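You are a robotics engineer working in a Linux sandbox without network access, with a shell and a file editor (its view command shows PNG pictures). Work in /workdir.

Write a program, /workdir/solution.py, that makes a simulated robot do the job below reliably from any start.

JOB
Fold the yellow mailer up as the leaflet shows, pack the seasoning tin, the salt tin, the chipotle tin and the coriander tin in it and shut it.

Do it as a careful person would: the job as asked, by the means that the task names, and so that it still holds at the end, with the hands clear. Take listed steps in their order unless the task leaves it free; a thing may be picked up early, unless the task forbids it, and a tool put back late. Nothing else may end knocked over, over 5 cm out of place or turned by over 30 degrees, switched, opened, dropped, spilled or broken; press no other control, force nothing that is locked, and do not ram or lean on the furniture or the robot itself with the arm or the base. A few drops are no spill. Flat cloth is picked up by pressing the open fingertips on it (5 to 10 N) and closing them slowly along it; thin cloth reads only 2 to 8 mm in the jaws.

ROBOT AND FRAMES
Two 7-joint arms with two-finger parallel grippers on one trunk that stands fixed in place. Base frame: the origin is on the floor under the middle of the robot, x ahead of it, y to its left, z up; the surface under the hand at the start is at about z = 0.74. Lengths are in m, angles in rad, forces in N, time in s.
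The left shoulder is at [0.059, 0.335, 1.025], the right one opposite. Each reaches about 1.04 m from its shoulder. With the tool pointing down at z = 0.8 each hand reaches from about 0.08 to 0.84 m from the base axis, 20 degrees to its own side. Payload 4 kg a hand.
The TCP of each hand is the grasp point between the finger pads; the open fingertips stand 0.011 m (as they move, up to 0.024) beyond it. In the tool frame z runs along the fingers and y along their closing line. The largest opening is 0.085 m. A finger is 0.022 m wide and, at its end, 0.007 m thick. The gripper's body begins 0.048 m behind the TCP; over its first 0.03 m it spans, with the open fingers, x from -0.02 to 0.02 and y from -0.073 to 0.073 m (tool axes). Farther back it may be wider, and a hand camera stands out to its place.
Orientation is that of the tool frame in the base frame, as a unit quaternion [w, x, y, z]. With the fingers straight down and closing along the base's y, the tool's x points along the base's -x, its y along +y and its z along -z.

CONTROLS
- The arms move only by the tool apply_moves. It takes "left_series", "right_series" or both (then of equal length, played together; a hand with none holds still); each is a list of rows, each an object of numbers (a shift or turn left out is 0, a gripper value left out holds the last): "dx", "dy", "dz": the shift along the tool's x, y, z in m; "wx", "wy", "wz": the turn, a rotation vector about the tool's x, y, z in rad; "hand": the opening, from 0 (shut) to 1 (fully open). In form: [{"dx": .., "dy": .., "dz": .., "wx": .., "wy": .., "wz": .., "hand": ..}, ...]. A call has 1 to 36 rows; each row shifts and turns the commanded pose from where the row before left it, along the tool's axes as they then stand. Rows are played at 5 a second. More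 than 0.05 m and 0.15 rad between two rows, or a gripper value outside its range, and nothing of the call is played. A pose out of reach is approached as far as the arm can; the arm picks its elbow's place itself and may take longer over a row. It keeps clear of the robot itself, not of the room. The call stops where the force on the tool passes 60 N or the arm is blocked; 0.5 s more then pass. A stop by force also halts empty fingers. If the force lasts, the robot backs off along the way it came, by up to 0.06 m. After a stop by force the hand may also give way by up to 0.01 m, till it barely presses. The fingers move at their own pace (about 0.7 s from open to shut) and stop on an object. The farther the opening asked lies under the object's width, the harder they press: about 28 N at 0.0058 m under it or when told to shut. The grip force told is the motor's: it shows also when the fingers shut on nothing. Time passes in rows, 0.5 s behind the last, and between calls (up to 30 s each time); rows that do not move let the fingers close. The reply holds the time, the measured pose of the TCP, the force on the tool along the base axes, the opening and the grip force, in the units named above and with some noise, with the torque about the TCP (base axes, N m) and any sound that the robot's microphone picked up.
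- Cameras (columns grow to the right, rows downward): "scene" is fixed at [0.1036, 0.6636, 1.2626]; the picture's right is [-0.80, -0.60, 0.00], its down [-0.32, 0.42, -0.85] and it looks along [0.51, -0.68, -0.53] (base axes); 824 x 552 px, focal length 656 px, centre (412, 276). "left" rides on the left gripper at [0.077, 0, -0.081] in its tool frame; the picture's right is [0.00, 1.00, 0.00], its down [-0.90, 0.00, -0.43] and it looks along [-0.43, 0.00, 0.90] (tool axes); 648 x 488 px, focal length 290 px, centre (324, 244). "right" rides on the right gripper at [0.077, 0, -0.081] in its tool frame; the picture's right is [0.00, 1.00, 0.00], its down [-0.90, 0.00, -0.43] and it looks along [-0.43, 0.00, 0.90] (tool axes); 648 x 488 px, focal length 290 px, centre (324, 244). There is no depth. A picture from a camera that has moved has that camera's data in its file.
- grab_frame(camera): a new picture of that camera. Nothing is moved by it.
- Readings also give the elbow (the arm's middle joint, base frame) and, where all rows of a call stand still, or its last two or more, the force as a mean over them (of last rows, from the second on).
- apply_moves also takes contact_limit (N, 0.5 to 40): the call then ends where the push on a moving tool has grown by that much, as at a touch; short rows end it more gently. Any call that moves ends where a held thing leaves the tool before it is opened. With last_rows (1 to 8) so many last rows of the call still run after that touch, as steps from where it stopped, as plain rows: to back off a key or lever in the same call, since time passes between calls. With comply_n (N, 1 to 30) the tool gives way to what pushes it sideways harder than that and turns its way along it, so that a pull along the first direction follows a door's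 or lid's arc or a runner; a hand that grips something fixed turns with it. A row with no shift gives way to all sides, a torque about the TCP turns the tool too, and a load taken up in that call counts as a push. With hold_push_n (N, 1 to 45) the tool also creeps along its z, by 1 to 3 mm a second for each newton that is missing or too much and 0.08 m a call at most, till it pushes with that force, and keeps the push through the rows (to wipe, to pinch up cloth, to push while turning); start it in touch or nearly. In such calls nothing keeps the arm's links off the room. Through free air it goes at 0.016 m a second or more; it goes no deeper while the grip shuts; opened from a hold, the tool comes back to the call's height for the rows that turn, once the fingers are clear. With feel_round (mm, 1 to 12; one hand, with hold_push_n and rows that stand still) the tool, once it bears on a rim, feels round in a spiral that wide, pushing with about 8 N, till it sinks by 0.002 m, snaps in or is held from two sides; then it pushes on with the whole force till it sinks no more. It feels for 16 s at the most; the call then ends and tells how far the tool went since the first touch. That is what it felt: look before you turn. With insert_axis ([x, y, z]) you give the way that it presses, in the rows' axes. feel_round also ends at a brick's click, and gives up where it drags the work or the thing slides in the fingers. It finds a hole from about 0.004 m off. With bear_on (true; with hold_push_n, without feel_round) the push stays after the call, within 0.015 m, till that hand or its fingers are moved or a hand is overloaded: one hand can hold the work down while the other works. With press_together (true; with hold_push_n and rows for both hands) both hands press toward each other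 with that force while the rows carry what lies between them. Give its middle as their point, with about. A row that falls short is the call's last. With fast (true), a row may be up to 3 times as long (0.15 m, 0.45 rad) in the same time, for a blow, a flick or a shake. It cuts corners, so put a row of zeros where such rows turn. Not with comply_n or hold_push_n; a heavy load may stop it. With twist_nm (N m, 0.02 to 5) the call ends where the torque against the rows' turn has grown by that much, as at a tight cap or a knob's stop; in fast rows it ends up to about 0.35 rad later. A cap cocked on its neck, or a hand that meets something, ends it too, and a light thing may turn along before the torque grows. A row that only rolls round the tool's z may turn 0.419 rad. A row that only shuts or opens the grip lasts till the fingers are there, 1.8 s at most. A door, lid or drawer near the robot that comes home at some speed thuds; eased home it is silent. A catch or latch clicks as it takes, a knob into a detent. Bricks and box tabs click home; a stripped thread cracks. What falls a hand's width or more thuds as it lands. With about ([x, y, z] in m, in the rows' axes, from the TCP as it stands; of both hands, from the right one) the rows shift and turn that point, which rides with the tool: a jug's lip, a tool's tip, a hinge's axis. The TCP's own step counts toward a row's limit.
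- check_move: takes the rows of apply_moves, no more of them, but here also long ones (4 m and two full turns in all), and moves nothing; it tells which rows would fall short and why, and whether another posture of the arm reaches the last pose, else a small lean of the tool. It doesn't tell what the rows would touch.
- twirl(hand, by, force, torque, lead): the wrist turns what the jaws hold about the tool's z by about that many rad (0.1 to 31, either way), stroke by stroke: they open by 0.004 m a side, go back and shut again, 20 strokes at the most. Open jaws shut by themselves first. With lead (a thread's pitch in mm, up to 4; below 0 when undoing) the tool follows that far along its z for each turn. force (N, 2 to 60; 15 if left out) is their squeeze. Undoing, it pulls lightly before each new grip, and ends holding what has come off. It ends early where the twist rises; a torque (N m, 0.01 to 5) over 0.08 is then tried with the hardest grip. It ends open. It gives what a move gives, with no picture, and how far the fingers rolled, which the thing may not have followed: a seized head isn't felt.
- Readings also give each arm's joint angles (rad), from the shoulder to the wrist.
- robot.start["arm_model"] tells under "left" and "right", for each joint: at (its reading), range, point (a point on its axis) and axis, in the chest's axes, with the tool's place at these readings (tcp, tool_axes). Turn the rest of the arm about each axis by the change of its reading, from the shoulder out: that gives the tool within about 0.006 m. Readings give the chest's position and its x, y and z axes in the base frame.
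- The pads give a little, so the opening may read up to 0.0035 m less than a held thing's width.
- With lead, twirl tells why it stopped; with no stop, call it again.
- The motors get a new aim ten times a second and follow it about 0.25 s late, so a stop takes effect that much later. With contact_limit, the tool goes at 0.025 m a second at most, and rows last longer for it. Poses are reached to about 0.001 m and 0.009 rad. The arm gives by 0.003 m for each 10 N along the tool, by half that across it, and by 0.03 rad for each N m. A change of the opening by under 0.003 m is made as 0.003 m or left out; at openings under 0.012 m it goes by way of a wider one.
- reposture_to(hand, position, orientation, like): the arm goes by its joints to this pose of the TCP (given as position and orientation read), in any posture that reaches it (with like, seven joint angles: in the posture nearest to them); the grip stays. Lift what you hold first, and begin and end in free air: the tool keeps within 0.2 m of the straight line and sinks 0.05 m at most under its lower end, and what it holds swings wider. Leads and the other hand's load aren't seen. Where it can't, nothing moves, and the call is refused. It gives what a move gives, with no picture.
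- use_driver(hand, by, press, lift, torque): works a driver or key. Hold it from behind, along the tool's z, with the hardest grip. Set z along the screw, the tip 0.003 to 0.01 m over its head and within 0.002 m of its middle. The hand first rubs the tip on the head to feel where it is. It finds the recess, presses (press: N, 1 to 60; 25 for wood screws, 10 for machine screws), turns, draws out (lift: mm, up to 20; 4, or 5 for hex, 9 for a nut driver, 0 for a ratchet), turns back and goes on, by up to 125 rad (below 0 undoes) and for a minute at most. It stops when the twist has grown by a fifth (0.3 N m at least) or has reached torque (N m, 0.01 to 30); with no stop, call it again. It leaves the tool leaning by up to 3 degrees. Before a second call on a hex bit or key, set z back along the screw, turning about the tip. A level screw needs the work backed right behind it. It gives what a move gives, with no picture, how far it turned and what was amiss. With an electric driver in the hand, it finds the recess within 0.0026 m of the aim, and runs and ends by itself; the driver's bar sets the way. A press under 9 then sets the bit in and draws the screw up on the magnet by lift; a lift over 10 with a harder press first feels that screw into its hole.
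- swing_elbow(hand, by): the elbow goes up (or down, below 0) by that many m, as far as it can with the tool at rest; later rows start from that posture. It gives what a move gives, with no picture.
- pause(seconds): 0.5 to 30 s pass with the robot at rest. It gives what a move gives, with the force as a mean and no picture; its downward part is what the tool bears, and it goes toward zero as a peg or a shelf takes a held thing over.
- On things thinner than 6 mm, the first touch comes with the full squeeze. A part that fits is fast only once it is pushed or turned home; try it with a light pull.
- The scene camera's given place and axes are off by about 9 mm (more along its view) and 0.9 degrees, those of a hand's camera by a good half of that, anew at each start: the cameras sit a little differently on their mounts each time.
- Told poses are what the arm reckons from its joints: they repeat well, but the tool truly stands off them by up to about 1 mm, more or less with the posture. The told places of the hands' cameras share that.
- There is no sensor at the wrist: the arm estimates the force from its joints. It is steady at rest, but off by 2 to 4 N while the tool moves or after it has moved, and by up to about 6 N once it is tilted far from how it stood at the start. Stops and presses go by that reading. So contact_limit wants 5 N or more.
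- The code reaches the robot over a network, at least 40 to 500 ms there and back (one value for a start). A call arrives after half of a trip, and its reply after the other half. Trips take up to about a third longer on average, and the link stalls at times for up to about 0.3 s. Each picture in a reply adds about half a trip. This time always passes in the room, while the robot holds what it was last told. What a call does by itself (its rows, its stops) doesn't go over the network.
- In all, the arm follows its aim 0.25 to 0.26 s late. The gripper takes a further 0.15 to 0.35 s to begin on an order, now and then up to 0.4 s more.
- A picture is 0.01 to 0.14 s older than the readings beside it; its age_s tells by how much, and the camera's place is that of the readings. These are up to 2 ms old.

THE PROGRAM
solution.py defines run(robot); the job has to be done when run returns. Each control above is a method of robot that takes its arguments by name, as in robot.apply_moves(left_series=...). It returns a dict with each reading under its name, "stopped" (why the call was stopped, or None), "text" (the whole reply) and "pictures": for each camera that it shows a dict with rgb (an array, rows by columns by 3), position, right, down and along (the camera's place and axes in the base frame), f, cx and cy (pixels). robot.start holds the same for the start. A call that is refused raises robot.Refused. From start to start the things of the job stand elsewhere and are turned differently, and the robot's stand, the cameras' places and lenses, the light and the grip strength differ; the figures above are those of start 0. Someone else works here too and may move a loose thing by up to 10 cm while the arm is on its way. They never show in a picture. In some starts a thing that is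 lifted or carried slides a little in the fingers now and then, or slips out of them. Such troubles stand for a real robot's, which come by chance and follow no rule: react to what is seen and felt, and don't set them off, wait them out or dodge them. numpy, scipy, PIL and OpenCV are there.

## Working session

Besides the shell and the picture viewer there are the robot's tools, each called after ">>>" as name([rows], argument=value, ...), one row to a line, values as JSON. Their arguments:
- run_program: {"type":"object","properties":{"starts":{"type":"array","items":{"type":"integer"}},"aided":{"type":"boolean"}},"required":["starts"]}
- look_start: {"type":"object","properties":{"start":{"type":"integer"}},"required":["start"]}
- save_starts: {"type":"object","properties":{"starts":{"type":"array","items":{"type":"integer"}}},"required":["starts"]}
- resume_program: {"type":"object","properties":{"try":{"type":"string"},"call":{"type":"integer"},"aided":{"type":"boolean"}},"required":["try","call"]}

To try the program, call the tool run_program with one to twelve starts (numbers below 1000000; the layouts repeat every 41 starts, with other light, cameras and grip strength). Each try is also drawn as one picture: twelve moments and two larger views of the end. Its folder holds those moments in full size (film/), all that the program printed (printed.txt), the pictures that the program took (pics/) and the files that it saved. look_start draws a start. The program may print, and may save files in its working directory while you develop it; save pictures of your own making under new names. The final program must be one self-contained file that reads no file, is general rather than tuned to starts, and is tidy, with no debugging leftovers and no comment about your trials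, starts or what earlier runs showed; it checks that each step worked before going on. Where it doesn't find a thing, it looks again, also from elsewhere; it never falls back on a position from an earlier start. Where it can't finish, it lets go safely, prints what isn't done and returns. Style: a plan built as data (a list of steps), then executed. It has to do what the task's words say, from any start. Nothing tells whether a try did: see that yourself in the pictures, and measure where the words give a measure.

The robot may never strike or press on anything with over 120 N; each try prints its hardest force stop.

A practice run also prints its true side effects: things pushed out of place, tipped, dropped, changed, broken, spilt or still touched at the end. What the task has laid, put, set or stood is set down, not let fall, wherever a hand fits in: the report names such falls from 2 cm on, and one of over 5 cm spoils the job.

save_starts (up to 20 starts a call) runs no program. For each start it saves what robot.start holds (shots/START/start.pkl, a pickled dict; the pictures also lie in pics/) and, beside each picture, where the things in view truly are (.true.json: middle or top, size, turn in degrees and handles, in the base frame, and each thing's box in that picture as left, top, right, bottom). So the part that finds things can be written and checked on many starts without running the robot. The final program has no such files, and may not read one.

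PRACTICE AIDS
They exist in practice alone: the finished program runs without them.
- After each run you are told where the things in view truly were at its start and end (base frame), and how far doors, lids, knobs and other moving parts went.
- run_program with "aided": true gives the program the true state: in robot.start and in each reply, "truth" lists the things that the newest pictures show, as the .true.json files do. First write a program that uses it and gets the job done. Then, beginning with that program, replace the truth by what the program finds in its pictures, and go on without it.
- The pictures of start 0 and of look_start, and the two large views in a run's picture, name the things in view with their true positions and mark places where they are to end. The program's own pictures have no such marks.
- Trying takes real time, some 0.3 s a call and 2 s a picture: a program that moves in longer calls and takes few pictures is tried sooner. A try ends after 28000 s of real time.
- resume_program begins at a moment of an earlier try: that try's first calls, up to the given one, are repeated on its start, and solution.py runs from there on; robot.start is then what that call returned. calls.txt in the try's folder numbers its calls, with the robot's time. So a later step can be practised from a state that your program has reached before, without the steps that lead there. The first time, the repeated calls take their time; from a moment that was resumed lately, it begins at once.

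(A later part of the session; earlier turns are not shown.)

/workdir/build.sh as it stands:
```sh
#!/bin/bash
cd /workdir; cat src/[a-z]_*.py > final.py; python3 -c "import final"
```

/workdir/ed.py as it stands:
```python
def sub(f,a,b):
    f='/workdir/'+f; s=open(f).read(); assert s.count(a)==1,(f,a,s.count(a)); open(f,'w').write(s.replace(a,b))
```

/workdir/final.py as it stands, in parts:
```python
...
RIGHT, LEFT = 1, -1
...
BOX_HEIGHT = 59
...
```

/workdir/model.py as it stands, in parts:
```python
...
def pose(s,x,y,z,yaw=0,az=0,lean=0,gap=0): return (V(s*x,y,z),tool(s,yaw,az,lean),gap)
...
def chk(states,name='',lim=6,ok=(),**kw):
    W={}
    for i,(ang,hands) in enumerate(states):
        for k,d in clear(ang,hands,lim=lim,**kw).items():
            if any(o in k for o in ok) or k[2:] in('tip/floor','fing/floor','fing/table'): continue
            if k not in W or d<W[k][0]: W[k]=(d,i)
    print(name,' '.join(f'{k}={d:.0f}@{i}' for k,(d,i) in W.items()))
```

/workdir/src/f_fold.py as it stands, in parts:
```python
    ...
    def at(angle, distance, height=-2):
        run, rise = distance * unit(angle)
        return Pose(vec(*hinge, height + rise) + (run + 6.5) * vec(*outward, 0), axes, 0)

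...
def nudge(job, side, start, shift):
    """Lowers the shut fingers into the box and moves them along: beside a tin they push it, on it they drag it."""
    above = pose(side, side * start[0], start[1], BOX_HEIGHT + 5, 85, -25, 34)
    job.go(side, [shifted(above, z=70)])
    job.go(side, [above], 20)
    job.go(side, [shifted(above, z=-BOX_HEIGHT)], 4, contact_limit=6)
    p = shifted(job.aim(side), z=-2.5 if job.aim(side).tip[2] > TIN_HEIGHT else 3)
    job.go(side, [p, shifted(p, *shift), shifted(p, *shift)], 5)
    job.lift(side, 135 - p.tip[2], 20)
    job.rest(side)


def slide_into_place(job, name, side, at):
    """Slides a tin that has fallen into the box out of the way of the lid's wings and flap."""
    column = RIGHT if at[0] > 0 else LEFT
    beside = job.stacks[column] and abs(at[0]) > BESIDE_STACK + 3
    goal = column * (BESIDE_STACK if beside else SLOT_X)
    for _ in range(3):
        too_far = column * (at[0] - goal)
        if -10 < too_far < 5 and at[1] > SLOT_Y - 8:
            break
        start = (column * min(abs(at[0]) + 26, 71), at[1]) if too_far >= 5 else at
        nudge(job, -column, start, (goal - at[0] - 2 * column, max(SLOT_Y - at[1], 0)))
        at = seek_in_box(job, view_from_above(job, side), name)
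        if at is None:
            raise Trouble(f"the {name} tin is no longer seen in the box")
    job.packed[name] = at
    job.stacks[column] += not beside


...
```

```bash
cd /workdir && cat src/e_prepare.py; cat model.py
```

```text
# ---------------------------------------------------------------- looking round

SURVEY_VIEWS = [(220, 330, 320, 80), (340, 520, 320, 60), (260, 450, 300, 0), (220, 500, 280, -70),
                (200, 440, 200, 78, 0, 18)]
SPARE_VIEWS = [(330, 430, 280, -150), (420, 360, 320, 20), (200, 580, 320, 60)]


def search_table(job, shots, names):
    """Looks for these tins all over the table and notes the ones that are found."""
    for name in names:
        place = job.find_tin(shots, name, (0, 500), (600, 380))
        if place is not None:
            job.tins[name] = place


def survey(job):
    """Finds the blank, the tins and the free table, and calibrates the cameras on the blank's outline."""
    arms = job.arms
    arms.move({side: [Pose(vec(*arms.aim[side].tip[:2], 340), arms.aim[side].axes, 0)] for side in SIDES})
    for side in sorted(SIDES, key=lambda side: -side * arms.aim[side].tip[0]):
        arms.reposture(side, pose(side, 220, 400, 330, 80))
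    pictures = {side: [] for side in SIDES}
    for views in (SURVEY_VIEWS, SPARE_VIEWS):
        for view in views:
            arms.move({side: [pose(side, *view)] for side in SIDES})
            for side in SIDES:
                pictures[side].append(job.picture(side))
        job.wood = {side: wood_colour(pictures[side]) for side in SIDES}
        shots = [Shot(picture, side, job.wood[side], job.mount_errors[side])
                 for side in SIDES for picture in pictures[side]]
        place = find_place(shots[::2] + shots[5:6], {}, (0, 470, 0), 320, 180)
        place = fit_mailer(shots, place, {}, windows=(14, 8, 4, 2.5, 2.5), errors=job.mount_errors)[0]
        search_table(job, shots, TINS)
        found, expected = agreement(shots, place, {})
        if found > 0.7 * expected and len(job.tins) == len(TINS):
            job.place = place
            covered = blank_outlines(place) + [tin_outline(name, at, 10) for name, at in job.tins.items()]
            job.table = TableMap(shots, TableMap.cover(covered))
            return
    raise Trouble("the blank or a tin is not in sight")


# ---------------------------------------------------------------- handling the tins

Grasp = namedtuple("Grasp", "side pose width room")
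WORK_Y = 465
HUB = vec(0, 40, 0)
BLANK_RADIUS = 232
PACKING_LEAN = 5
CLEAR_OF_BOX = 245


def work_place(job, depth_needed):
    """Where the mailer is worked on, when it takes up so much of the table behind its floor's middle."""
    return vec(0, min(max(WORK_Y, job.table.edge + 135), job.table.back - depth_needed), 0)


def ready_pose(job, side):
    return pose(side, 270, work_place(job, 150)[1], 190, 60)


def get_ready(job):
    job.arms.move({side: [ready_pose(job, side)] for side in SIDES})


def within_reach(side, p):
    return 275 < np.linalg.norm(tcp(p) - 310 * p.axes[:, 2] - vec(side * 335, 59, 285)) < 700


def gap_to_rectangle(points, size, place):
    local = abs((points - vec(*place[:2], 0)) @ rot_z(place[2]))[:, :2] - vec(*size) / 2
    return (np.linalg.norm(np.maximum(local, 0), axis=1) + np.minimum(local.max(axis=1), 0)).min()


def room_for(job, name, p):
    """How far the hand that takes a tin in this pose stays from the other tins, the box and the room."""
    fingers = vec(*[(x, s * (p.gap / 2 + y), 0) for x in (-11, 0, 11) for y in (0, 10) for s in SIDES])
    body = vec((100, 0, -120), (-55, 0, -120), (0, 75, -90), (0, -75, -90), (0, 0, -300))
    fingers, body = p.tip + fingers @ p.axes.T, p.tip + body @ p.axes.T
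    gaps = [gap_to_rectangle(fingers, TINS[other], at) for other, at in job.tins.items() if other != name]
    gaps.append((TableMap.value(job.table.to_blocked, body) + 0.2 * body[:, 2]).min() / 4 - 4)
    if job.rolled:
        lid = vec(*place_points(job.place, vec(0, 60, 0))[:2], job.place[2])
        gaps += [gap_to_rectangle(fingers, (190, 115), job.place), gap_to_rectangle(body, (260, 30), lid)]
    return min(8, *gaps)


def grasps(job, name, for_packing=False):
    """Ways to take a tin, the best first. Only some of them leave it fit to go into the mailer."""
    place = job.tins[name]
    side = RIGHT if place[0] > 0 else LEFT
    options = []
    for quarter in (0, 2) if for_packing else range(4):
        width = TINS[name][quarter % 2]
        opening = min(width + 16, FULL_GAP - 2)
        for lean in (PACKING_LEAN,) if for_packing else (0, -12, 12, -22, 22):
            turn = rot_z(place[2] + 90 * quarter)
            p = Pose(vec(*place[:2], 4 + 0.1 * abs(lean)) + turn @ vec(0, -lean / 6, 0),
                     turn @ rot_x(lean) @ tool(RIGHT, 90), opening)
            yaw = np.degrees(attitude(side, p.axes)[2])
            if not (-150 < (yaw if side == RIGHT else 180 - yaw) < 60 and within_reach(side, p)):
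                continue
            room = room_for(job, name, p)
            options.append((room - 0.1 * abs(lean) - 2 * (quarter % 2), Grasp(side, p, width, room)))
    return [grasp for _, grasp in sorted(options, key=lambda option: -option[0]) if grasp.room > 2 or not for_packing]


def relocate_tin(job, name):
    """Looks for a lost tin from the places of the survey."""
    shots = []
    for view in SURVEY_VIEWS[::-1] + SPARE_VIEWS:
        job.arms.move({side: [pose(side, *view)] for side in SIDES})
        shots += job.shots()
        search_table(job, shots[-4:], [name])
        if name in job.tins:
            return get_ready(job)
    raise Trouble(f"the {name} tin is not in sight")


def holding(job, grasp):
    return job.arms.measured(grasp.side).gap > grasp.width - 5.5


def pick_up(job, name, for_packing):
    """Takes a tin off the table, looking at it on the way down. Returns the grasp, or None if it has moved."""
    arms, options = job.arms, grasps(job, name, for_packing)
    if not options:
        raise Trouble(f"the {name} tin is out of reach")
    side = options[0].side
    ready = ready_pose(job, side)
    way = lambda g: [g.pose._replace(tip=ready.tip), shifted(g.pose, z=110), g.pose]
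    grasp = next((option for option in options if arms.reaches(side, way(option))), options[0])
    arms.move({side: way(grasp)[:2]})
    for height, reach in ((40, 120), (0, 40)):
        before, seen = job.tins[name], job.find_tin(job.shots([side]), name, job.tins[name], (reach, reach))
        if seen is None:
            del job.tins[name]
        else:
            job.tins[name] = seen
        if seen is None or np.linalg.norm(seen[:2] - before[:2]) > 12 or abs(wrap(seen[2] - before[2], 180)) > 12:
            arms.move({side: [shifted(grasp.pose, z=130), ready]})
            return None
        turn = rot_z(wrap(seen[2] - before[2], 180))
        tip = turn @ (grasp.pose.tip - vec(*before[:2], 0)) + vec(*seen[:2], 0)
        grasp = grasp._replace(pose=Pose(tip, turn @ grasp.pose.axes, grasp.pose.gap))
        arms.move({side: [shifted(grasp.pose, z=height)]}, 12 if height == 0 else 30)
    if arms.measured(side).tip[2] > grasp.pose.tip[2] + 5:
        raise Trouble(f"a finger has landed on the {name} tin")
    grasp = grasp._replace(pose=grasp.pose._replace(gap=grasp.width - 8))
    arms.move({side: [grasp.pose]})
    arms.move({side: [shifted(grasp.pose, z=30)]}, 15)
    if not holding(job, grasp):
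        raise Trouble(f"the {name} tin is not in the hand")
    return grasp


def pull_clear(job, name, place, on_edge=False):
    """Pinches a tin from the side and slides it away from the box. One that stands on edge is laid flat."""
    x, y = job.local(place)
    side = RIGHT if x > 0 else LEFT
    pinch = pose(side, abs(x), y, 10, 0, 0, 45, FULL_GAP)
    out = pose(side, max(CLEAR_OF_BOX, abs(x)), y, 11, 0, 0, 45, 26)
    job.rest()
    job.go(side, [drawn_back(pinch, 150)])
    job.go(side, [drawn_back(pinch, 40), pinch], 10)
    job.go(side, [pinch._replace(gap=out.gap)] * 3, 5, ramp=True)
    job.go(side, [out], 12)
    if on_edge:
        out = pose(side, abs(out.tip[0]), y, 16, 0, 180, 15, out.gap)
        job.go(side, [shifted(job.aim(side), z=8), out], 8)
    job.set_gap(side, FULL_GAP)
    job.lift(side, 130, 20)
    job.rest(side)
    job.tins[name] = vec(*job.in_world(out).tip[:2], job.place[2])


def take(job, name, for_packing):
    """Picks a tin up wherever it now lies. Returns None if it must first be put somewhere handier."""
    for _ in range(4):
        if name not in job.tins:
            relocate_tin(job, name)
        if job.rolled and (abs(job.local(job.tins[name])) < (CLEAR_OF_BOX - 30, 110)).all():
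            pull_clear(job, name, job.tins[name])
        if for_packing and not grasps(job, name, True):
            return None
        grasp = pick_up(job, name, for_packing)
        if grasp:
            return grasp
    raise Trouble(f"the {name} tin does not stay in its place")


def set_down(job, name, grasp, p):
    """Lowers the tin until it stands, if it is still held, then lets go and lifts the hand."""
    arms, side = job.arms, grasp.side
    if holding(job, grasp):
        arms.move({side: [shifted(p, z=14)]}, 25)
    if holding(job, grasp):
        arms.move({side: [shifted(p, z=-2)]}, 3, contact_limit=6)
    else:
        job.dropped.add(name)
    del job.tins[name]
    opened = arms.aim[side]._replace(gap=grasp.width + 6)
    arms.move({side: [opened] * 3})
    arms.move({side: [shifted(opened, z=p.tip[2] + 100 - opened.tip[2])]}, 20)


def turning_hub(job):
    """Where the middle of the flat blank lies while it is turned."""
    return vec(0, min(work_place(job, 280)[1] + HUB[1], job.table.back - BLANK_RADIUS - 15), 0)


def distance_to_work(job):
    """For each cell of the table, how far it is from where the mailer and the hands have yet to go."""
    outlines = [rectangle(-255, 255, 0, 1100)]
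    if not job.angles:
        shift = turning_hub(job) - place_points(job.place, HUB)
        for share in np.linspace(0, 1, 12):
            outlines += blank_outlines(job.place + share * shift)
    return TableMap.distances(TableMap.cover(outlines))


def tins_in_the_way(job):
    distances = distance_to_work(job)
    return [name for name in TINS if name not in job.packed and (
        name not in job.tins or TableMap.value(distances, tin_outline(name, job.tins[name])).min() < 12)]


def free_spot(job, name, side):
    table = job.table
    cells = grid(table.XS, table.YS, 0)[..., :2]
    cost = np.linalg.norm(cells - (side * 330, work_place(job, 150)[1]), axis=2)
    margins = [distance_to_work(job) - 62, table.to_rim - 60, table.to_blocked - 110, cells[..., 1] - 380]
    margins += [np.linalg.norm(cells - at[:2], axis=2) - 100 for other, at in job.tins.items() if other != name]
    cost += 20 * sum(np.maximum(-margin, 0) for margin in margins) + 1e4 * (side * cells[..., 0] < 0)
    return cells.reshape(-1, 2)[cost.argmin()]


def put_aside(job, name):
    stand_aside(job, name, take(job, name, False))


def stand_aside(job, name, grasp):
    """Carries the held tin to a free spot and sets it down there."""
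    side, goal = grasp.side, free_spot(job, name, grasp.side)
    p = shifted(grasp.pose, *(goal - job.tins[name][:2]))
    job.arms.move({side: [shifted(p, z=job.arms.aim[side].tip[2] - p.tip[2])]}, 25)
    set_down(job, name, grasp, p)
    seen = job.find_tin(job.shots([side]), name, goal, (60, 60))
    job.arms.move({side: [ready_pose(job, side)]})
    if seen is None:
        raise Trouble(f"the {name} tin was lost on the way")
    job.tins[name] = seen


def clear_work_place(job):
    """Moves the tins that are in the way aside, those with the most room for the fingers first."""
    def room(name):
        return max([grasp.room for grasp in grasps(job, name)], default=-99) if name in job.tins else 99
    for _ in range(2 * len(TINS)):
        names = tins_in_the_way(job)
        if names:
            put_aside(job, max(names, key=room))


# ---------------------------------------------------------------- sliding the blank

def slide(job, hub, goal, turn, spread):
    """Drags the mailer under two fingers at the height of its point hub, which gets to goal while it turns."""
    def finger(side, share, height):
        middle = start + share * vec(*(goal - start)[:2], 0)
        return Pose(middle + rot_z(turn * (share - 0.5)) @ vec(side * spread, 0, height), tool(side, 80, 0, 18), 0)

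    start = place_points(job.place, hub)
    job.arms.move({side: [finger(side, 0, 110)] for side in SIDES})
    if job.look() > 25:
        return
    job.arms.move({side: [finger(side, 0, 12)] for side in SIDES}, 30)
    job.arms.move({side: [finger(side, 0, -5)] for side in SIDES}, 8)
    job.arms.move({side: [finger(side, share, -5) for share in np.linspace(0, 1, 7)[1:]] for side in SIDES}, 12)
    job.arms.move({side: [finger(side, 1, 12), shifted(finger(side, 1, 170), x=side * 60)] for side in SIDES}, 25)
    job.place = vec(*(goal - rot_z(job.place[2] + turn) @ hub)[:2], wrap(job.place[2] + turn))
    job.look()


def lies_at(job, goal, leeway=1):
    off = abs(job.place - goal)
    return off[0] < 15 * leeway and off[1] < 8 * leeway and abs(wrap(job.place[2])) < 3 * leeway


def square_up(job):
    """Brings the flat blank in front of the robot, with the lid away from it."""
    goal = work_place(job, 280)
    get_ready(job)
    job.look()
    for _ in range(12):
        turn = wrap(-job.place[2])
        if lies_at(job, goal) or tins_in_the_way(job):
            break
        if abs(turn) < 10:
            slide(job, HUB, goal + HUB, turn, 90)
        elif np.linalg.norm(turning_hub(job) - place_points(job.place, HUB)) > 40:
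            slide(job, HUB, turning_hub(job), 0, 90)
        else:
            slide(job, HUB, turning_hub(job), np.clip(turn, -65, 65), 90)


def bring_back(job):
    """Slides the mailer by its side walls, flat or rolled, to where the hands have the most room."""
    goal = work_place(job, 150)
    hub, spread, most = (vec(0, -15, BOX_HEIGHT - 2), 85, 20) if job.rolled else (np.zeros(3), 135, 60)
    for _ in range(3):
        if not lies_at(job, goal, 2):
            slide(job, hub, goal + hub, np.clip(wrap(-job.place[2]), -most, most), spread)
    job.rest()
"""dev: geometry of blank and hand, clearance checks (mm, deg, mailer frame)"""
import numpy as np
from scipy.spatial import cKDTree
from scipy.spatial.transform import Rotation as Ro
V=lambda *a:np.array(a,float)
def rot(v): return Ro.from_rotvec(v).as_matrix()
Rx=lambda d:rot([np.radians(d),0,0])
Ry=lambda d:rot([0,np.radians(d),0])
Rz=lambda d:rot([0,0,np.radians(d)])
D=np.diag([-1.,1,-1])
def rect(x0,x1,y0,y1): return [(x0,y0),(x1,y0),(x1,y1),(x0,y1)]
PAN={'floor':(None,None,None,rect(-88.3,88.3,-51.4,51.4)),
 'front':('floor',(0,-51.4),(0,-1),rect(-85,85,-109.5,-51.4)),
 'back':('floor',(0,51.4),(0,1),rect(-85,85,51.4,109.2)),
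 'lid':('back',(0,109.2),(0,1),rect(-77.2,77.2,109.2,208.9)),
 'flap':('lid',(0,208.9),(0,1),[(-73,208.9),(73,208.9),(73,245),(68,256),(58,260),(-58,260),(-68,256),(-73,245)])}
for s,n in ((1,'R'),(-1,'L')):
    m=lambda P:[(s*x,y) for x,y in P]
    ear=[(84.9,54),(128,54),(132,58),(132,92),(107,106),(84.9,106)]
    PAN['bear'+n]=('back',(s*84.9,0),(s,0),m(ear))
    PAN['fear'+n]=('front',(s*84.9,0),(s,0),m([(x,-y) for x,y in ear]))
    PAN['wing'+n]=('lid',(s*77.2,0),(s,0),m([(77.2,112),(89,115),(101,122),(111,131),(119,141),(125,153),(125,178),(92,201),(77.2,204)]))
    PAN['outer'+n]=('floor',(s*88.3,0),(s,0),m(rect(88.3,146.3,-52.5,52.5)))
    PAN['top'+n]=('outer'+n,(s*146.3,0),(s,0),m(rect(146.3,153.2,-49,49)))
    PAN['inner'+n]=('top'+n,(s*153.2,0),(s,0),m([(153.2,-49),(209.5,-46),(209.5,46),(153.2,49)]))
def frames(ang):
    T={}
    for n,(par,h,o,_) in PAN.items():
        if par is None: T[n]=ang.get('base',(np.eye(3),np.zeros(3))); continue
        R=rot(np.radians(ang.get(n,0))*V(o[1],-o[0],0)); p=V(*h,1.4)
        R0,t0=T[par]; T[n]=(R0@R,t0+R0@(p-R@p))
    return T
def tipz(gap):
    y=37-(85.4-gap)/2
    return 11+np.sqrt(57.5**2-y*y)-44
def _box(x0,x1,y0,y1,s0,s1,d=3):
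    g=[np.linspace(a,b,max(2,int(abs(b-a)/d)+1)) for a,b in ((x0,x1),(y0,y1),(s0,s1))]
    P=np.stack(np.meshgrid(*g),-1).reshape(-1,3)
    k=np.isclose(P[:,0],x0)|np.isclose(P[:,0],x1)|np.isclose(P[:,1],y0)|np.isclose(P[:,1],y1)|np.isclose(P[:,2],s0)|np.isclose(P[:,2],s1)
    return P[k]
def _cyl(r,s0,s1,d=6):
    a,s=np.meshgrid(np.arange(0,2*np.pi,d/r),np.arange(s0,s1+1,d))
    return np.c_[r*np.cos(a.ravel()),r*np.sin(a.ravel()),s.ravel()]
_H={}
def hand(gap):
    """points by part, tool axes, origin at the fingertips' middle"""
    gap=round(gap)
    if gap in _H: return _H[gap]
    t=tipz(gap); g=gap/2; H={}
    two=lambda P:np.r_[P,P*[1,-1,1]]
    H['tip']=two(_box(-11,11,g,g+6.5,0,8,1.5))
    H['fing']=two(_box(-11,11,g,g+12,8,40,2))
    out=max(60,min(73,g+45))
    L=[]
    for s in np.arange(42,t+63,3):
        y=np.interp(s,[42,t+62 if gap<40 else t+40],[g+28,out]); x=np.interp(s-t,[13,37,70],[13,14,18])
        L.append(_box(-x,x,max(g,y-30),y,s,s+.1))
    H['link']=two(np.vstack(L))
    H['palm']=np.r_[_box(-18,18,-38,38,t+48,t+62,4),_box(-20,20,-out,out,t+62,t+80,4)]
    H['body']=np.r_[_cyl(40,t+85,t+130),_cyl(47,t+130,t+330,8)]
    H['box']=_box(-53,-28,-20,20,t+74,t+120,4)
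    H['cam']=np.r_[_box(58,95,-22,22,t+75,t+112,4),_box(35,80,-47,47,t+140,t+190,6),_box(35,70,-10,10,t+100,t+125,5)]
    _H[gap]={k:v*[1,1,-1] for k,v in H.items()}
    return _H[gap]
def polydist(P,poly):
    A=np.array(poly,float); B=np.roll(A,-1,0); E=B-A
    d=P[:,None]-A; t=np.clip((d*E).sum(-1)/(E*E).sum(-1),0,1)
    dist=np.linalg.norm(d-t[...,None]*E,axis=-1).min(1)
    c=E[:,0]*d[...,1]-E[:,1]*d[...,0]
    return np.where((c>=0).all(1)|(c<=0).all(1),0,dist)
def clear(ang,hands,lim=8,cx=470):
    """hands: side -> (tip,R,gap); returns {what: distance} for all under lim"""
    T=frames(ang); out={}; W={}
    for s,(p,R,g) in hands.items():
        n='R' if s>0 else 'L'; W[s]={k:v@R.T+p for k,v in hand(g).items()}
        for k,P in W[s].items():
            if k not in('tip',) and P[:,2].min()<lim: out[f'{n}.{k}/table']=P[:,2].min()
            for pn,(Rp,tp) in T.items():
                Q=(P-tp)@Rp; dz=np.abs(Q[:,2]-1.4); m=dz<lim+1.4
                if m.any():
                    d=np.hypot(polydist(Q[m,:2],PAN[pn][3]),np.maximum(dz[m]-1.4,0)).min()
                    if d<lim: out[f'{n}.{k}/{pn}']=d
        w=p-R[:,2]*(310+tipz(g)); d=np.linalg.norm(w-V(335*s,59-cx,285))
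        if d>720 or d<260: out[f'{n}.reach']=-d
    if len(W)==2:
        for k,P in W[1].items():
            tr=cKDTree(P)
            for j,Q in W[-1].items():
                d=tr.query(Q,distance_upper_bound=lim+12)[0].min()
                if d<lim+12: out[f'R.{k}/L.{j}']=d
    return out
def sweep(states,name='',**kw):
    W={}
    for i,(ang,hands) in enumerate(states):
        for k,d in clear(ang,hands,**kw).items():
            if k not in W or d<W[k][0]: W[k]=(d,i)
    print(name,' '.join(f'{k}={d:.0f}@{i}' for k,(d,i) in W.items()))
def tool(s,yaw,az=0,lean=0):
    """right hand as given, left hand mirrored. yaw 0: camera inward; 90: camera to the front; az 0: leans to its own side, 90: to the lid"""
    if s<0: yaw,az=180-yaw,180-az
    return Rz(az)@Ry(lean)@Rz(yaw-az)@D
def pose(s,x,y,z,yaw=0,az=0,lean=0,gap=0): return (V(s*x,y,z),tool(s,yaw,az,lean),gap)
def touch(ang,panel,x,y,R,gap=0,off=0,face=-1):
    """pose whose shut fingertip touches the panel's outer (face=-1) or inner face at blank point x,y"""
    Rp,tp=frames(ang)[panel]; n=face*Rp[:,2]; l=R.T@n
    sup=9*abs(l[0])+4.5*abs(l[1])+2*np.hypot(l[0],l[1])
    return (Rp@V(x,y,1.4)+tp+n*(1.4+sup+off),R,gap)
def chk(states,name='',lim=6,ok=(),**kw):
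    W={}
    for i,(ang,hands) in enumerate(states):
        for k,d in clear(ang,hands,lim=lim,**kw).items():
            if any(o in k for o in ok) or k[2:] in('tip/floor','fing/floor','fing/table'): continue
            if k not in W or d<W[k][0]: W[k]=(d,i)
    print(name,' '.join(f'{k}={d:.0f}@{i}' for k,(d,i) in W.items()))
```

```bash
cd /workdir && cat > /tmp/c1.py <<'E'
import sys; sys.path.insert(0,'/workdir')
from model import *
A={'front':90,'back':90}
for n in 'RL': A.update({'outer'+n:90,'top'+n:83,'inner'+n:97,'fear'+n:90,'bear'+n:90,'wing'+n:0})
# pull clear
for y in (-30,0,30):
    for x in (100,115):
        chk([(A,{1:pose(1,x,y,10,0,0,45,g)}) for g in (85,60,26)],f'pinch x{x} y{y}',lim=6,ok=('reach',))
for y in (-30,0,30):
    for X in (245,265):
      for lean in (15,8):
        chk([(A,{1:pose(1,X,y,z,0,180,lean,g)}) for g in (26,85) for z in range(16,150,15)],f'out X{X} y{y} lean{lean}',lim=10,ok=('reach',))
# nudge: side=hand, start x is in mirrored coordinates (negative: far column)
for az,lean in ((-25,34),(-10,34),(-10,30),(-10,20),(0,25)):
  for y in (-12,0,15):
    for x in (-69,-50,-25,-10):
        chk([(A,{1:pose(1,x,y,z,85,az,lean,0)}) for z in (64,40,22,8)],f'nudge az{az} lean{lean} y{y} x{x}',lim=3,ok=('reach',))
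E
python3 /tmp/c1.py
```

```text
pinch x100 y-30 R.tip/bearR=6@1 R.tip/outerR=3@0 R.tip/fearR=6@2
pinch x115 y-30 
pinch x100 y0 R.tip/bearR=6@2 R.tip/fearR=6@2 R.tip/outerR=3@0
pinch x115 y0 
pinch x100 y30 R.tip/fearR=6@1 R.tip/outerR=3@0 R.cam/wingR=0@0 R.tip/bearR=6@2
pinch x115 y30 R.cam/wingR=0@0
out X245 y-30 lean15 
out X245 y-30 lean8 
out X265 y-30 lean15 
out X265 y-30 lean8 
out X245 y0 lean15 
out X245 y0 lean8 
out X265 y0 lean15 
out X265 y0 lean8 
out X245 y30 lean15 R.cam/wingR=0@0
out X245 y30 lean8 R.cam/wingR=8@0
out X265 y30 lean15 
out X265 y30 lean8 
nudge az-25 lean34 y-12 x-69 R.link/front=0@2 R.palm/front=0@3
nudge az-25 lean34 y-12 x-50 R.link/front=0@2 R.palm/front=0@3
nudge az-25 lean34 y-12 x-25 R.link/front=0@2 R.palm/front=0@3 R.palm/topR=3@3 R.palm/innerR=2@3
nudge az-25 lean34 y-12 x-10 R.link/front=0@2 R.link/topR=0@2 R.link/innerR=0@2 R.palm/front=0@3 R.palm/topR=0@2 R.palm/innerR=0@3 R.link/fearR=0@3 R.link/outerR=0@3 R.palm/fearR=0@3 R.palm/outerR=0@3
nudge az-25 lean34 y0 x-69 
nudge az-25 lean34 y0 x-50 
nudge az-25 lean34 y0 x-25 R.palm/topR=3@3 R.palm/innerR=2@3
nudge az-25 lean34 y0 x-10 R.link/topR=0@2 R.link/innerR=0@2 R.palm/fearR=0@3 R.palm/topR=0@2 R.palm/innerR=0@2 R.link/fearR=0@3 R.link/outerR=0@3 R.palm/outerR=0@3
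nudge az-25 lean34 y15 x-69 
nudge az-25 lean34 y15 x-50 
nudge az-25 lean34 y15 x-25 R.palm/topR=3@3 R.palm/innerR=2@3
nudge az-25 lean34 y15 x-10 R.link/topR=0@2 R.link/innerR=0@2 R.palm/topR=0@2 R.palm/innerR=0@2 R.link/fearR=0@3 R.link/outerR=0@3 R.palm/fearR=0@3 R.palm/outerR=0@3
nudge az-10 lean34 y-12 x-69 
nudge az-10 lean34 y-12 x-50 
nudge az-10 lean34 y-12 x-25 R.palm/topR=0@3 R.palm/innerR=0@3
nudge az-10 lean34 y-12 x-10 R.link/fearR=0@3 R.link/outerR=0@3 R.link/topR=0@2 R.link/innerR=0@2 R.palm/outerR=0@3 R.palm/topR=0@2 R.palm/innerR=0@3 R.palm/fearR=0@3
nudge az-10 lean34 y0 x-69 
nudge az-10 lean34 y0 x-50 
nudge az-10 lean34 y0 x-25 R.palm/topR=0@3 R.palm/innerR=0@3
nudge az-10 lean34 y0 x-10 R.link/fearR=0@3 R.link/outerR=0@3 R.link/topR=0@2 R.link/innerR=0@2 R.palm/outerR=0@3 R.palm/topR=0@2 R.palm/innerR=0@3 R.link/bearR=2@3 R.palm/fearR=0@3
nudge az-10 lean34 y15 x-69 R.box/lid=0@0 R.box/flap=0@0
nudge az-10 lean34 y15 x-50 R.box/lid=0@0 R.box/flap=0@0
nudge az-10 lean34 y15 x-25 R.box/lid=0@0 R.box/flap=0@0 R.box/wingR=1@1 R.palm/topR=0@3 R.palm/innerR=0@3
nudge az-10 lean34 y15 x-10 R.box/lid=0@0 R.box/flap=0@0 R.box/wingR=0@1 R.link/outerR=0@3 R.link/topR=0@2 R.link/innerR=0@2 R.palm/outerR=0@3 R.palm/topR=0@2 R.palm/innerR=0@3 R.link/bearR=0@3 R.link/fearR=0@3 R.palm/bearR=0@3 R.palm/fearR=0@3
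nudge az-10 lean30 y-12 x-69 
nudge az-10 lean30 y-12 x-50 
nudge az-10 lean30 y-12 x-25 
nudge az-10 lean30 y-12 x-10 R.link/fearR=0@3 R.link/outerR=0@3 R.link/topR=2@3 R.link/innerR=0@3 R.palm/fearR=0@3 R.palm/outerR=0@3 R.palm/topR=0@3 R.palm/innerR=0@3
nudge az-10 lean30 y0 x-69 
nudge az-10 lean30 y0 x-50 
nudge az-10 lean30 y0 x-25 
nudge az-10 lean30 y0 x-10 R.link/fearR=0@3 R.link/outerR=0@3 R.link/topR=2@3 R.link/innerR=0@3 R.palm/fearR=0@3 R.palm/outerR=0@3 R.palm/topR=0@3 R.palm/innerR=0@3
nudge az-10 lean30 y15 x-69 R.body/flap=2@2 R.box/lid=0@0 R.box/flap=0@0 R.body/lid=2@3
nudge az-10 lean30 y15 x-50 R.body/flap=2@2 R.box/lid=0@0 R.box/flap=0@0 R.body/lid=2@3
nudge az-10 lean30 y15 x-25 R.body/flap=2@2 R.box/lid=0@0 R.box/flap=0@0 R.body/lid=2@3
nudge az-10 lean30 y15 x-10 R.body/flap=2@2 R.box/lid=0@0 R.box/flap=0@0 R.box/wingR=0@1 R.body/lid=2@3 R.link/bearR=1@3 R.link/outerR=0@3 R.link/topR=2@3 R.link/innerR=0@3 R.palm/bearR=1@3 R.palm/outerR=0@3 R.palm/topR=0@3 R.palm/innerR=0@3 R.body/wingR=3@3
nudge az-10 lean20 y-12 x-69 R.fing/innerL=1@3 R.link/fearL=3@3 R.link/topL=0@3 R.link/innerL=0@3
nudge az-10 lean20 y-12 x-50 
nudge az-10 lean20 y-12 x-25 
nudge az-10 lean20 y-12 x-10 
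nudge az-10 lean20 y0 x-69 R.box/lid=2@3 R.box/flap=2@0 R.fing/innerL=1@3 R.link/topL=0@3 R.link/innerL=0@3
nudge az-10 lean20 y0 x-50 R.box/lid=2@3 R.box/flap=2@0
nudge az-10 lean20 y0 x-25 R.box/lid=2@3 R.box/flap=2@0
nudge az-10 lean20 y0 x-10 R.box/lid=2@3 R.box/flap=2@0
nudge az-10 lean20 y15 x-69 R.body/flap=0@0 R.box/lid=0@0 R.box/flap=0@0 R.fing/innerL=1@3 R.body/lid=0@3 R.link/topL=0@3 R.link/innerL=0@3
nudge az-10 lean20 y15 x-50 R.body/flap=0@0 R.box/lid=0@0 R.box/flap=0@0 R.body/lid=0@3
nudge az-10 lean20 y15 x-25 R.body/flap=0@0 R.box/lid=0@0 R.box/flap=0@0 R.body/lid=0@3
nudge az-10 lean20 y15 x-10 R.body/flap=0@0 R.box/lid=0@0 R.box/flap=0@0 R.body/lid=0@3
nudge az0 lean25 y-12 x-69 R.fing/innerL=3@3 R.link/innerL=2@3
nudge az0 lean25 y-12 x-50 
nudge az0 lean25 y-12 x-25 
nudge az0 lean25 y-12 x-10 R.link/topR=0@3 R.link/innerR=0@3 R.palm/topR=0@3 R.palm/innerR=0@3
nudge az0 lean25 y0 x-69 R.box/lid=0@0 R.box/flap=0@0 R.fing/innerL=3@3 R.link/innerL=2@3
nudge az0 lean25 y0 x-50 R.box/lid=0@0 R.box/flap=0@0
nudge az0 lean25 y0 x-25 R.box/lid=0@0 R.box/flap=0@0
nudge az0 lean25 y0 x-10 R.box/lid=0@0 R.box/flap=0@0 R.link/topR=0@3 R.link/innerR=0@3 R.palm/topR=0@3 R.palm/innerR=0@3
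nudge az0 lean25 y15 x-69 R.body/lid=0@0 R.body/flap=0@0 R.box/lid=0@0 R.box/flap=0@0 R.fing/innerL=3@3 R.link/innerL=2@3
nudge az0 lean25 y15 x-50 R.body/lid=0@0 R.body/flap=0@0 R.box/lid=0@0 R.box/flap=0@0
nudge az0 lean25 y15 x-25 R.body/lid=0@0 R.body/flap=0@0 R.box/lid=0@0 R.box/flap=0@0 R.body/wingR=3@3
nudge az0 lean25 y15 x-10 R.body/lid=0@0 R.body/flap=0@0 R.box/lid=0@0 R.box/flap=0@0 R.body/wingR=0@2 R.link/topR=0@3 R.link/innerR=0@3 R.palm/topR=0@3 R.palm/innerR=0@3
```

```bash
cd /workdir && cat > /tmp/c1.py <<'E'
import sys; sys.path.insert(0,'/workdir')
from model import *
A={'front':90,'back':90}
for n in 'RL': A.update({'outer'+n:90,'top'+n:83,'inner'+n:97,'fear'+n:90,'bear'+n:90,'wing'+n:0})
for y in (-30,0,15,22,30):
    for x in (100,115,130):
      for lean in (45,50):
        chk([(A,{1:(lambda p:(p[0]-d*p[1][:,2],p[1],p[2]))(pose(1,x,y,10,0,0,lean,85))}) for d in (0,40,80,150)],f'pinch x{x} y{y} lean{lean}',lim=6,ok=('reach','tip/'))
for y in (-12,-6,0,8,15):
    for x in (-69,-50,-35,-22,-10,0):
        az=np.interp(y,(-12,4),(-10,-28)); lean=np.interp(-x,(10,50),(18,32))
        chk([(A,{1:pose(1,x,y,z,85,az,lean,0)}) for z in (64,40,22,8)],f'nudge az{az:.0f} lean{lean:.0f} y{y} x{x}',lim=3,ok=('reach',))
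E
python3 /tmp/c1.py
```

```text
pinch x100 y-30 lean45 
pinch x100 y-30 lean50 
pinch x115 y-30 lean45 
pinch x115 y-30 lean50 
pinch x130 y-30 lean45 
pinch x130 y-30 lean50 
pinch x100 y0 lean45 
pinch x100 y0 lean50 
pinch x115 y0 lean45 
pinch x115 y0 lean50 
pinch x130 y0 lean45 
pinch x130 y0 lean50 
pinch x100 y15 lean45 
pinch x100 y15 lean50 
pinch x115 y15 lean45 
pinch x115 y15 lean50 
pinch x130 y15 lean45 
pinch x130 y15 lean50 
pinch x100 y22 lean45 
pinch x100 y22 lean50 
pinch x115 y22 lean45 
pinch x115 y22 lean50 
pinch x130 y22 lean45 
pinch x130 y22 lean50 
pinch x100 y30 lean45 R.cam/wingR=0@0
pinch x100 y30 lean50 R.cam/wingR=0@0
pinch x115 y30 lean45 R.cam/wingR=0@0
pinch x115 y30 lean50 R.cam/wingR=3@0
pinch x130 y30 lean45 
pinch x130 y30 lean50 
nudge az-10 lean32 y-12 x-69 
nudge az-10 lean32 y-12 x-50 
nudge az-10 lean27 y-12 x-35 
nudge az-10 lean22 y-12 x-22 
nudge az-10 lean18 y-12 x-10 
nudge az-10 lean18 y-12 x0 
nudge az-17 lean32 y-6 x-69 
nudge az-17 lean32 y-6 x-50 
nudge az-17 lean27 y-6 x-35 
nudge az-17 lean22 y-6 x-22 
nudge az-17 lean18 y-6 x-10 
nudge az-17 lean18 y-6 x0 
nudge az-24 lean32 y0 x-69 
nudge az-24 lean32 y0 x-50 
nudge az-24 lean27 y0 x-35 
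nudge az-24 lean22 y0 x-22 
nudge az-24 lean18 y0 x-10 
nudge az-24 lean18 y0 x0 
nudge az-28 lean32 y8 x-69 R.fing/innerL=3@3
nudge az-28 lean32 y8 x-50 
nudge az-28 lean27 y8 x-35 
nudge az-28 lean22 y8 x-22 
nudge az-28 lean18 y8 x-10 R.box/flap=3@0 R.box/lid=3@3
nudge az-28 lean18 y8 x0 R.box/flap=3@0 R.box/lid=3@3
nudge az-28 lean32 y15 x-69 R.fing/innerL=3@3
nudge az-28 lean32 y15 x-50 
nudge az-28 lean27 y15 x-35 
nudge az-28 lean22 y15 x-22 R.box/lid=0@1 R.box/flap=0@0
nudge az-28 lean18 y15 x-10 R.box/lid=0@0 R.box/flap=0@0
nudge az-28 lean18 y15 x0 R.box/lid=0@0 R.box/flap=0@0
```

```bash
cd /workdir && cat > /tmp/e.py <<'E'
from ed import sub
sub('src/f_fold.py','''    above = pose(side, side * start[0], start[1], BOX_HEIGHT + 5, 85, -25, 34)
''','''    x, y = side * start[0], np.clip(start[1], -12, 4)
    azimuth, lean = np.interp(y, (-12, 4), (-10, -28)), np.interp(-x, (10, 50), (18, 32))
    above = pose(side, x, y, BOX_HEIGHT + 5, 85, azimuth, lean)
''')
sub('src/f_fold.py','min(abs(at[0]) + 26, 71)','min(abs(at[0]) + 26, 69)')
sub('src/e_prepare.py','''    side = RIGHT if x > 0 else LEFT
    pinch = pose(side, abs(x), y, 10''','''    side, y = RIGHT if x > 0 else LEFT, min(y, 24) if abs(x) < 130 else y
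    pinch = pose(side, abs(x), y, 10''')
sub('src/e_prepare.py','out = pose(side, abs(out.tip[0]), y, 16, 0, 180, 15, out.gap)','out = pose(side, abs(out.tip[0]) + 20, y, 16, 0, 180, 15, out.gap)')
E
PYTHONPATH=. python3 /tmp/e.py && ./build.sh && cp par.json par_keep.json && cmp solution.py stub_drop.py && echo same
```

```text
same
```

>>> resume_program(try="068_start46", call=366, aided=true)

```text
start 46: the program ran to its end; ended at 1227 s after 255 calls; force stops 0; side effects: gift seasoning was dropped, not set down; gift coriander was dropped, not set down; seasoning tin was let fall 7 cm into its place; coriander tin was let fall 7 cm into its place; picture: runs/078_start46/film.png
truly, at the start (base frame, m): yellow mailer middle [0.459, 0.107, 0.741], turned 42.0 degrees; seasoning tin middle [0.562, 0.384, 0.749], turned 27.0 degrees; yellow mailer inside top [0.457, 0.11, 0.743], turned 42.0 degrees; salt tin middle [0.654, 0.295, 0.749], turned -79.0 degrees; chipotle tin middle [0.632, -0.076, 0.749], turned -115.0 degrees; coriander tin middle [0.623, -0.232, 0.749], turned 80.0 degrees; yellow mailer left front ear middle [0.434, -0.024, 0.741], turned to -0.0 degrees (shut 90.0, open 0.0); yellow mailer right lid wing middle [0.424, 0.291, 0.741], turned to 0.0 degrees (shut 90.0, open 0.0); yellow mailer right back ear middle [0.485, 0.238, 0.741], turned to 0.0 degrees (shut 90.0, open 0.0); yellow mailer front wall middle [0.514, 0.048, 0.741], turned to 0.0 degrees (shut 90.0, open 0.0); yellow mailer right inner wall middle [0.593, 0.229, 0.741], turned to -0.0 degrees (shut 90.0, open 0.0); yellow mailer right wall top middle [0.57, 0.208, 0.741], turned to -0.0 degrees (shut 90.0, open 0.0); yellow mailer right outer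 wall middle [0.546, 0.186, 0.741], turned to -0.0 degrees (shut 90.0, open 0.0); yellow mailer left outer wall middle [0.373, 0.028, 0.741], turned to -0.0 degrees (shut 90.0, open 0.0); yellow mailer lid middle [0.352, 0.225, 0.741], turned to -0.0 degrees (shut 90.0, open 0.0); yellow mailer left wall top middle [0.349, 0.006, 0.741], turned to -0.0 degrees (shut 90.0, open 0.0)
truly, at the end (base frame, m): yellow mailer right wall top middle [0.473, -0.073, 0.799], turned to 90.9 degrees (shut 90.0, open 0.0); yellow mailer left wall top middle [0.461, 0.097, 0.799], turned to 93.4 degrees (shut 90.0, open 0.0); yellow mailer right outer wall middle [0.474, -0.076, 0.771], turned to 89.5 degrees (shut 90.0, open 0.0); yellow mailer left outer wall middle [0.46, 0.1, 0.771], turned to 89.5 degrees (shut 90.0, open 0.0); yellow mailer right lid wing middle [0.474, -0.063, 0.776], turned to 93.7 degrees (shut 90.0, open 0.0); yellow mailer right inner wall middle [0.473, -0.069, 0.771], turned to 88.3 degrees (shut 90.0, open 0.0); yellow mailer left lid wing middle [0.462, 0.088, 0.776], turned to 93.1 degrees (shut 90.0, open 0.0); yellow mailer left inner wall middle [0.461, 0.093, 0.771], turned to 85.9 degrees (shut 90.0, open 0.0); yellow mailer lid middle [0.467, 0.012, 0.797], turned to 91.4 degrees (shut 90.0, open 0.0); yellow mailer front wall middle [0.415, 0.008, 0.77], turned to 89.2 degrees (shut 90.0, open 0.0); yellow mailer tuck flap middle [0.418, 0.008, 0.769], turned to 88.1 degrees (shut 90.0, open 0.0); yellow mailer back wall middle [0.518, 0.016, 0.771], turned to 91.2 degrees (shut 90.0, open 0.0)
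truly, parts that move: yellow mailer left front ear turns from 90 (shut) to 0 (open) degrees: -0 at the start, -0 to 89.4 on the way, 89.4 at the end; yellow mailer right lid wing turns from 90 (shut) to 0 (open) degrees: 0 at the start, -1.2 to 124.3 on the way, 93.7 at the end; yellow mailer right back ear turns from 90 (shut) to 0 (open) degrees: 0 at the start, 0 to 89.4 on the way, 89.4 at the end; yellow mailer front wall turns from 90 (shut) to 0 (open) degrees: 0 at the start, 0 to 89.5 on the way, 89.2 at the end; yellow mailer right inner wall turns from 90 (shut) to 0 (open) degrees: -0 at the start, -0 to 88.3 on the way, 88.3 at the end; yellow mailer right wall top turns from 90 (shut) to 0 (open) degrees: -0 at the start, -0 to 91 on the way, 90.9 at the end; yellow mailer right outer wall turns from 90 (shut) to 0 (open) degrees: -0 at the start, -0 to 89.5 on the way, 89.5 at the end; yellow mailer left outer wall turns from 90 (shut) to 0 (open) degrees: -0 at the start, -0 to 89.5 on the way, 89.5 at the end
```

```bash
cd /workdir && ./L 078 | grep -v "look#\|tin#.*None\|merits\|^#.* ok\|metal#.*None 0\|seek None" | cut -c1-170 | head -70
```

```text
== runs/078_start46
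DROP seasoning 60 hand -1
 tin#388 seasoning [-53.4 463.7 6 ] true [-54 467 6] 0.752 0
 seek [-41 0.5] true seasoning [-41 4] z 12 yaw 3 tilt 0
 nudge 1 [-67 0.5] [18 2.5]
 tin#398 seasoning [-35.3 465.7 2.2] true [-35 469 2] 0.752 0
 seek [-23 1.4] true seasoning [-22 5] z 12 yaw -1 tilt 0
 after pack seasoning [-22 5] z 12 yaw -1 tilt 0 packed [-23 1.4]
DROP salt 150 hand -1
 after pack salt [-154 -7] z 9 yaw 2 tilt 0 packed None
 pulled [-153.8 -4.8] False salt [-242 -6] z 9 yaw 1 tilt 0
 after pack salt [25 7] z 12 yaw 1 tilt 0 packed [25.4 6.5]
DROP chipotle 122 hand 1
 metal#476 [114.1 477.2 18 ] 2
 pulled [125.4 3.6] True chipotle [255 1] z 9 yaw 14 tilt 0
 after pack chipotle [255 1] z 9 yaw 14 tilt 0 packed None
 after pack chipotle [-26 4] z 30 yaw 0 tilt 0 packed [-25.8 3.5]
DROP coriander 64 hand 1
 tin#538 coriander [ 44.9 471.5 3.5] true [ 45 475 3] 0.752 0
 seek [56.2 1.8] true coriander [56 5] z 12 yaw 0 tilt 0
 nudge -1 [69 1.8] [-9.2 1.2]
 tin#548 coriander [ 37.8 472.4 2.2] true [ 37 476 3] 0.752 0
 seek [49.3 3.1] true coriander [49 7] z 12 yaw 0 tilt 0
 after pack coriander [49 7] z 12 yaw 0 tilt 0 packed [49.3 3.1]
END seasoning [-27 5] z 12 yaw -2 tilt 0
END salt [18 6] z 12 yaw 0 tilt 0
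END chipotle [-17 -0] z 30 yaw -2 tilt 0
END coriander [51 8] z 12 yaw 0 tilt 0
```

>>> resume_program(try="068_start22", call=330, aided=true)

```text
start 22: the program ran to its end; ended at 1474 s after 568 calls; force stops 0; side effects: gift chipotle was dropped, not set down; chipotle tin was let fall 5 cm into its place; picture: runs/079_start22/film.png
truly, at the start (base frame, m): yellow mailer middle [0.435, -0.095, 0.741], turned -101.0 degrees; seasoning tin middle [0.468, 0.294, 0.749], turned -104.0 degrees; yellow mailer inside top [0.439, -0.096, 0.743], turned -101.0 degrees; salt tin middle [0.642, 0.161, 0.749], turned -12.0 degrees; chipotle tin middle [0.672, -0.3, 0.749], turned -146.0 degrees; coriander tin middle [0.717, -0.379, 0.749], turned 99.0 degrees; yellow mailer right back ear middle [0.492, -0.216, 0.741], turned to 0.0 degrees (shut 90.0, open 0.0); yellow mailer right lid wing middle [0.573, -0.222, 0.741], turned to 0.0 degrees (shut 90.0, open 0.0); yellow mailer right inner wall middle [0.4, -0.273, 0.741], turned to -0.0 degrees (shut 90.0, open 0.0); yellow mailer right wall top middle [0.406, -0.242, 0.741], turned to -0.0 degrees (shut 90.0, open 0.0); yellow mailer left inner wall middle [0.469, 0.083, 0.741], turned to -0.0 degrees (shut 90.0, open 0.0); yellow mailer left wall top middle [0.463, 0.052, 0.741], turned to -0.0 degrees (shut 90.0, open 0.0); yellow mailer right outer wall middle [0.412, -0.211, 0.741], turned to -0.0 degrees (shut 90.0, open 0.0); yellow mailer left outer wall middle [0.457, 0.02, 0.741], turned to -0.0 degrees (shut 90.0, open 0.0); yellow mailer left front ear middle [0.378, 0.025, 0.741], turned to -0.0 degrees (shut 90.0, open 0.0); yellow mailer left back ear middle [0.533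, -0.005, 0.741], turned to 0.0 degrees (shut 90.0, open 0.0)
truly, at the end (base frame, m): yellow mailer middle [0.468, 0.009, 0.741], turned -90.0 degrees; seasoning tin middle [0.469, 0.035, 0.752], turned 89.0 degrees; yellow mailer inside top [0.472, 0.009, 0.743], turned -90.0 degrees; salt tin middle [0.468, -0.016, 0.752], turned 90.0 degrees; chipotle tin middle [0.468, -0.043, 0.762], turned 90.0 degrees; coriander tin middle [0.717, -0.379, 0.749], turned 99.0 degrees; yellow mailer left lid wing middle [0.52, 0.106, 0.85], turned to 1.3 degrees (shut 90.0, open 0.0); yellow mailer right lid wing middle [0.519, -0.09, 0.85], turned to -1.2 degrees (shut 90.0, open 0.0); yellow mailer left wall top middle [0.468, 0.094, 0.799], turned to 94.0 degrees (shut 90.0, open 0.0); yellow mailer tuck flap middle [0.519, 0.008, 0.925], turned to 0.0 degrees (shut 90.0, open 0.0); yellow mailer right wall top middle [0.467, -0.077, 0.799], turned to 93.0 degrees (shut 90.0, open 0.0); yellow mailer left outer wall middle [0.468, 0.097, 0.771], turned to 89.5 degrees (shut 90.0, open 0.0); yellow mailer left inner wall middle [0.468, 0.09, 0.771], turned to 85.3 degrees (shut 90.0, open 0.0); yellow mailer right outer wall middle [0.467, -0.08, 0.771], turned to 89.5 degrees (shut 90.0, open 0.0); yellow mailer right inner wall middle [0.467, -0.073, 0.771], turned to 86.3 degrees (shut 90.0, open 0.0); yellow mailer lid middle [0.52, 0.008, 0.849], turned to 0.8 degrees (shut 90.0, open 0.0)
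truly, parts that move: yellow mailer right back ear turns from 90 (shut) to 0 (open) degrees: 0 at the start, 0 to 89.4 on the way, 89.4 at the end; yellow mailer right lid wing turns from 90 (shut) to 0 (open) degrees: 0 at the start, -1.2 to 0 on the way, -1.2 at the end; yellow mailer right inner wall turns from 90 (shut) to 0 (open) degrees: -0 at the start, -0 to 86.3 on the way, 86.3 at the end; yellow mailer right wall top turns from 90 (shut) to 0 (open) degrees: -0 at the start, -0 to 93 on the way, 93 at the end; yellow mailer left inner wall turns from 90 (shut) to 0 (open) degrees: -0 at the start, -0 to 85.3 on the way, 85.3 at the end; yellow mailer left wall top turns from 90 (shut) to 0 (open) degrees: -0 at the start, -0 to 94.1 on the way, 94 at the end; yellow mailer right outer wall turns from 90 (shut) to 0 (open) degrees: -0 at the start, -0 to 89.5 on the way, 89.5 at the end; yellow mailer left outer wall turns from 90 (shut) to 0 (open) degrees: -0 at the start, -0 to 89.5 on the way, 89.5 at the end
```

```bash
cd /workdir && ./L 079 | grep -v "look#\|tin#.*None\|merits\|^#.* ok\|metal#.*None 0\|seek None" | cut -c1-170 | head -70
```

```text
== runs/079_start22
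DROP seasoning 95 hand -1
 metal#349 [-185.8 472.6 -73.5] 4
 after pack seasoning [-172 2] z 9 yaw -72 tilt 180 packed None
 pulled [-173.6 2.7] False seasoning [-235 4] z 9 yaw -89 tilt 180
 metal#364 [-249 474.3 -90 ] 3
 metal#368 [-248.2 476.6 -90 ] 4
 metal#370 [-248.5 476.3 -90 ] 3
 seek [-23.6 2.3] true seasoning [-24 1] z 12 yaw 0 tilt 180
 after pack seasoning [-24 1] z 12 yaw 0 tilt 180 packed [-23.6 2.3]
 after pack salt [-375 -31] z 9 yaw 79 tilt 0 packed None
pack the salt tin: the salt tin is not in the hand
 after pack salt [-336 -14] z 9 yaw 51 tilt 0 packed None
DROP salt 135 hand -1
 after pack salt [-114 3] z 9 yaw 2 tilt 0 packed None
 pulled [-114.5 1.1] False salt [-242 1] z 9 yaw 3 tilt 0
 after pack salt [26 0] z 12 yaw -1 tilt 0 packed [27 2.1]
DROP chipotle 84 hand 1
 after pack chipotle [51 1] z 22 yaw 1 tilt 130 packed None
 metal#530 None 1
 metal#533 [616.1 406.9 -71.6] 3
 metal#556 None 1
 metal#559 None 1
 after pack chipotle [52 1] z 22 yaw 0 tilt 130 packed None
pack the chipotle tin: the chipotle tin is not in sight
 metal#587 None 1
 metal#590 [615.4 406.4 -73.1] 3
 metal#613 None 1
 metal#616 None 2
 metal#619 None 1
 after pack chipotle [52 0] z 22 yaw 0 tilt 130 packed None
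pack the chipotle tin: the chipotle tin is not in sight
 metal#644 None 1
 metal#647 None 2
 metal#650 None 1
 after pack chipotle [51 1] z 22 yaw 0 tilt 130 packed None
pack the chipotle tin: the chipotle tin is not in sight
 metal#675 None 1
 metal#678 [615.4 407.5 -73.5] 5
 metal#701 None 1
 metal#704 [615.9 408.1 -72.3] 4
 metal#727 None 1
 metal#730 None 1
 metal#733 [-571.5 753 0 ] 1
 metal#737 [-588 714 0] 1
 tin#741 chipotle [-596 607 58.5] true [ 43 468 180] 0.762 130
 metal#764 None 1
 metal#767 [615 404.3 -73.5] 4
 after pack chipotle [51 1] z 22 yaw 0 tilt 130 packed None
pack the chipotle tin: the chipotle tin does not stay in its place
 metal#801 None 1
 metal#804 [615.4 406 -73.5] 3
 metal#827 None 1
 metal#830 [615.1 408 -73.5] 3
 metal#853 None 1
 metal#856 [615.6 405.9 -72.3] 3
 metal#879 None 1
 metal#882 [616.4 407.5 -71.6] 3
 after pack chipotle [51 0] z 22 yaw 0 tilt 130 packed None
pack the chipotle tin: the chipotle tin does not stay in its place
#898 t=1474 862s pack the chipotle tin FAILED Fr=4 Fl=3 
END seasoning [-26 1] z 12 yaw -1 tilt 180
END salt [25 0] z 12 yaw 0 tilt 0
END chipotle [52 0] z 22 yaw 0 tilt 130
END coriander [386 252] z 9 yaw 9 tilt 0
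```

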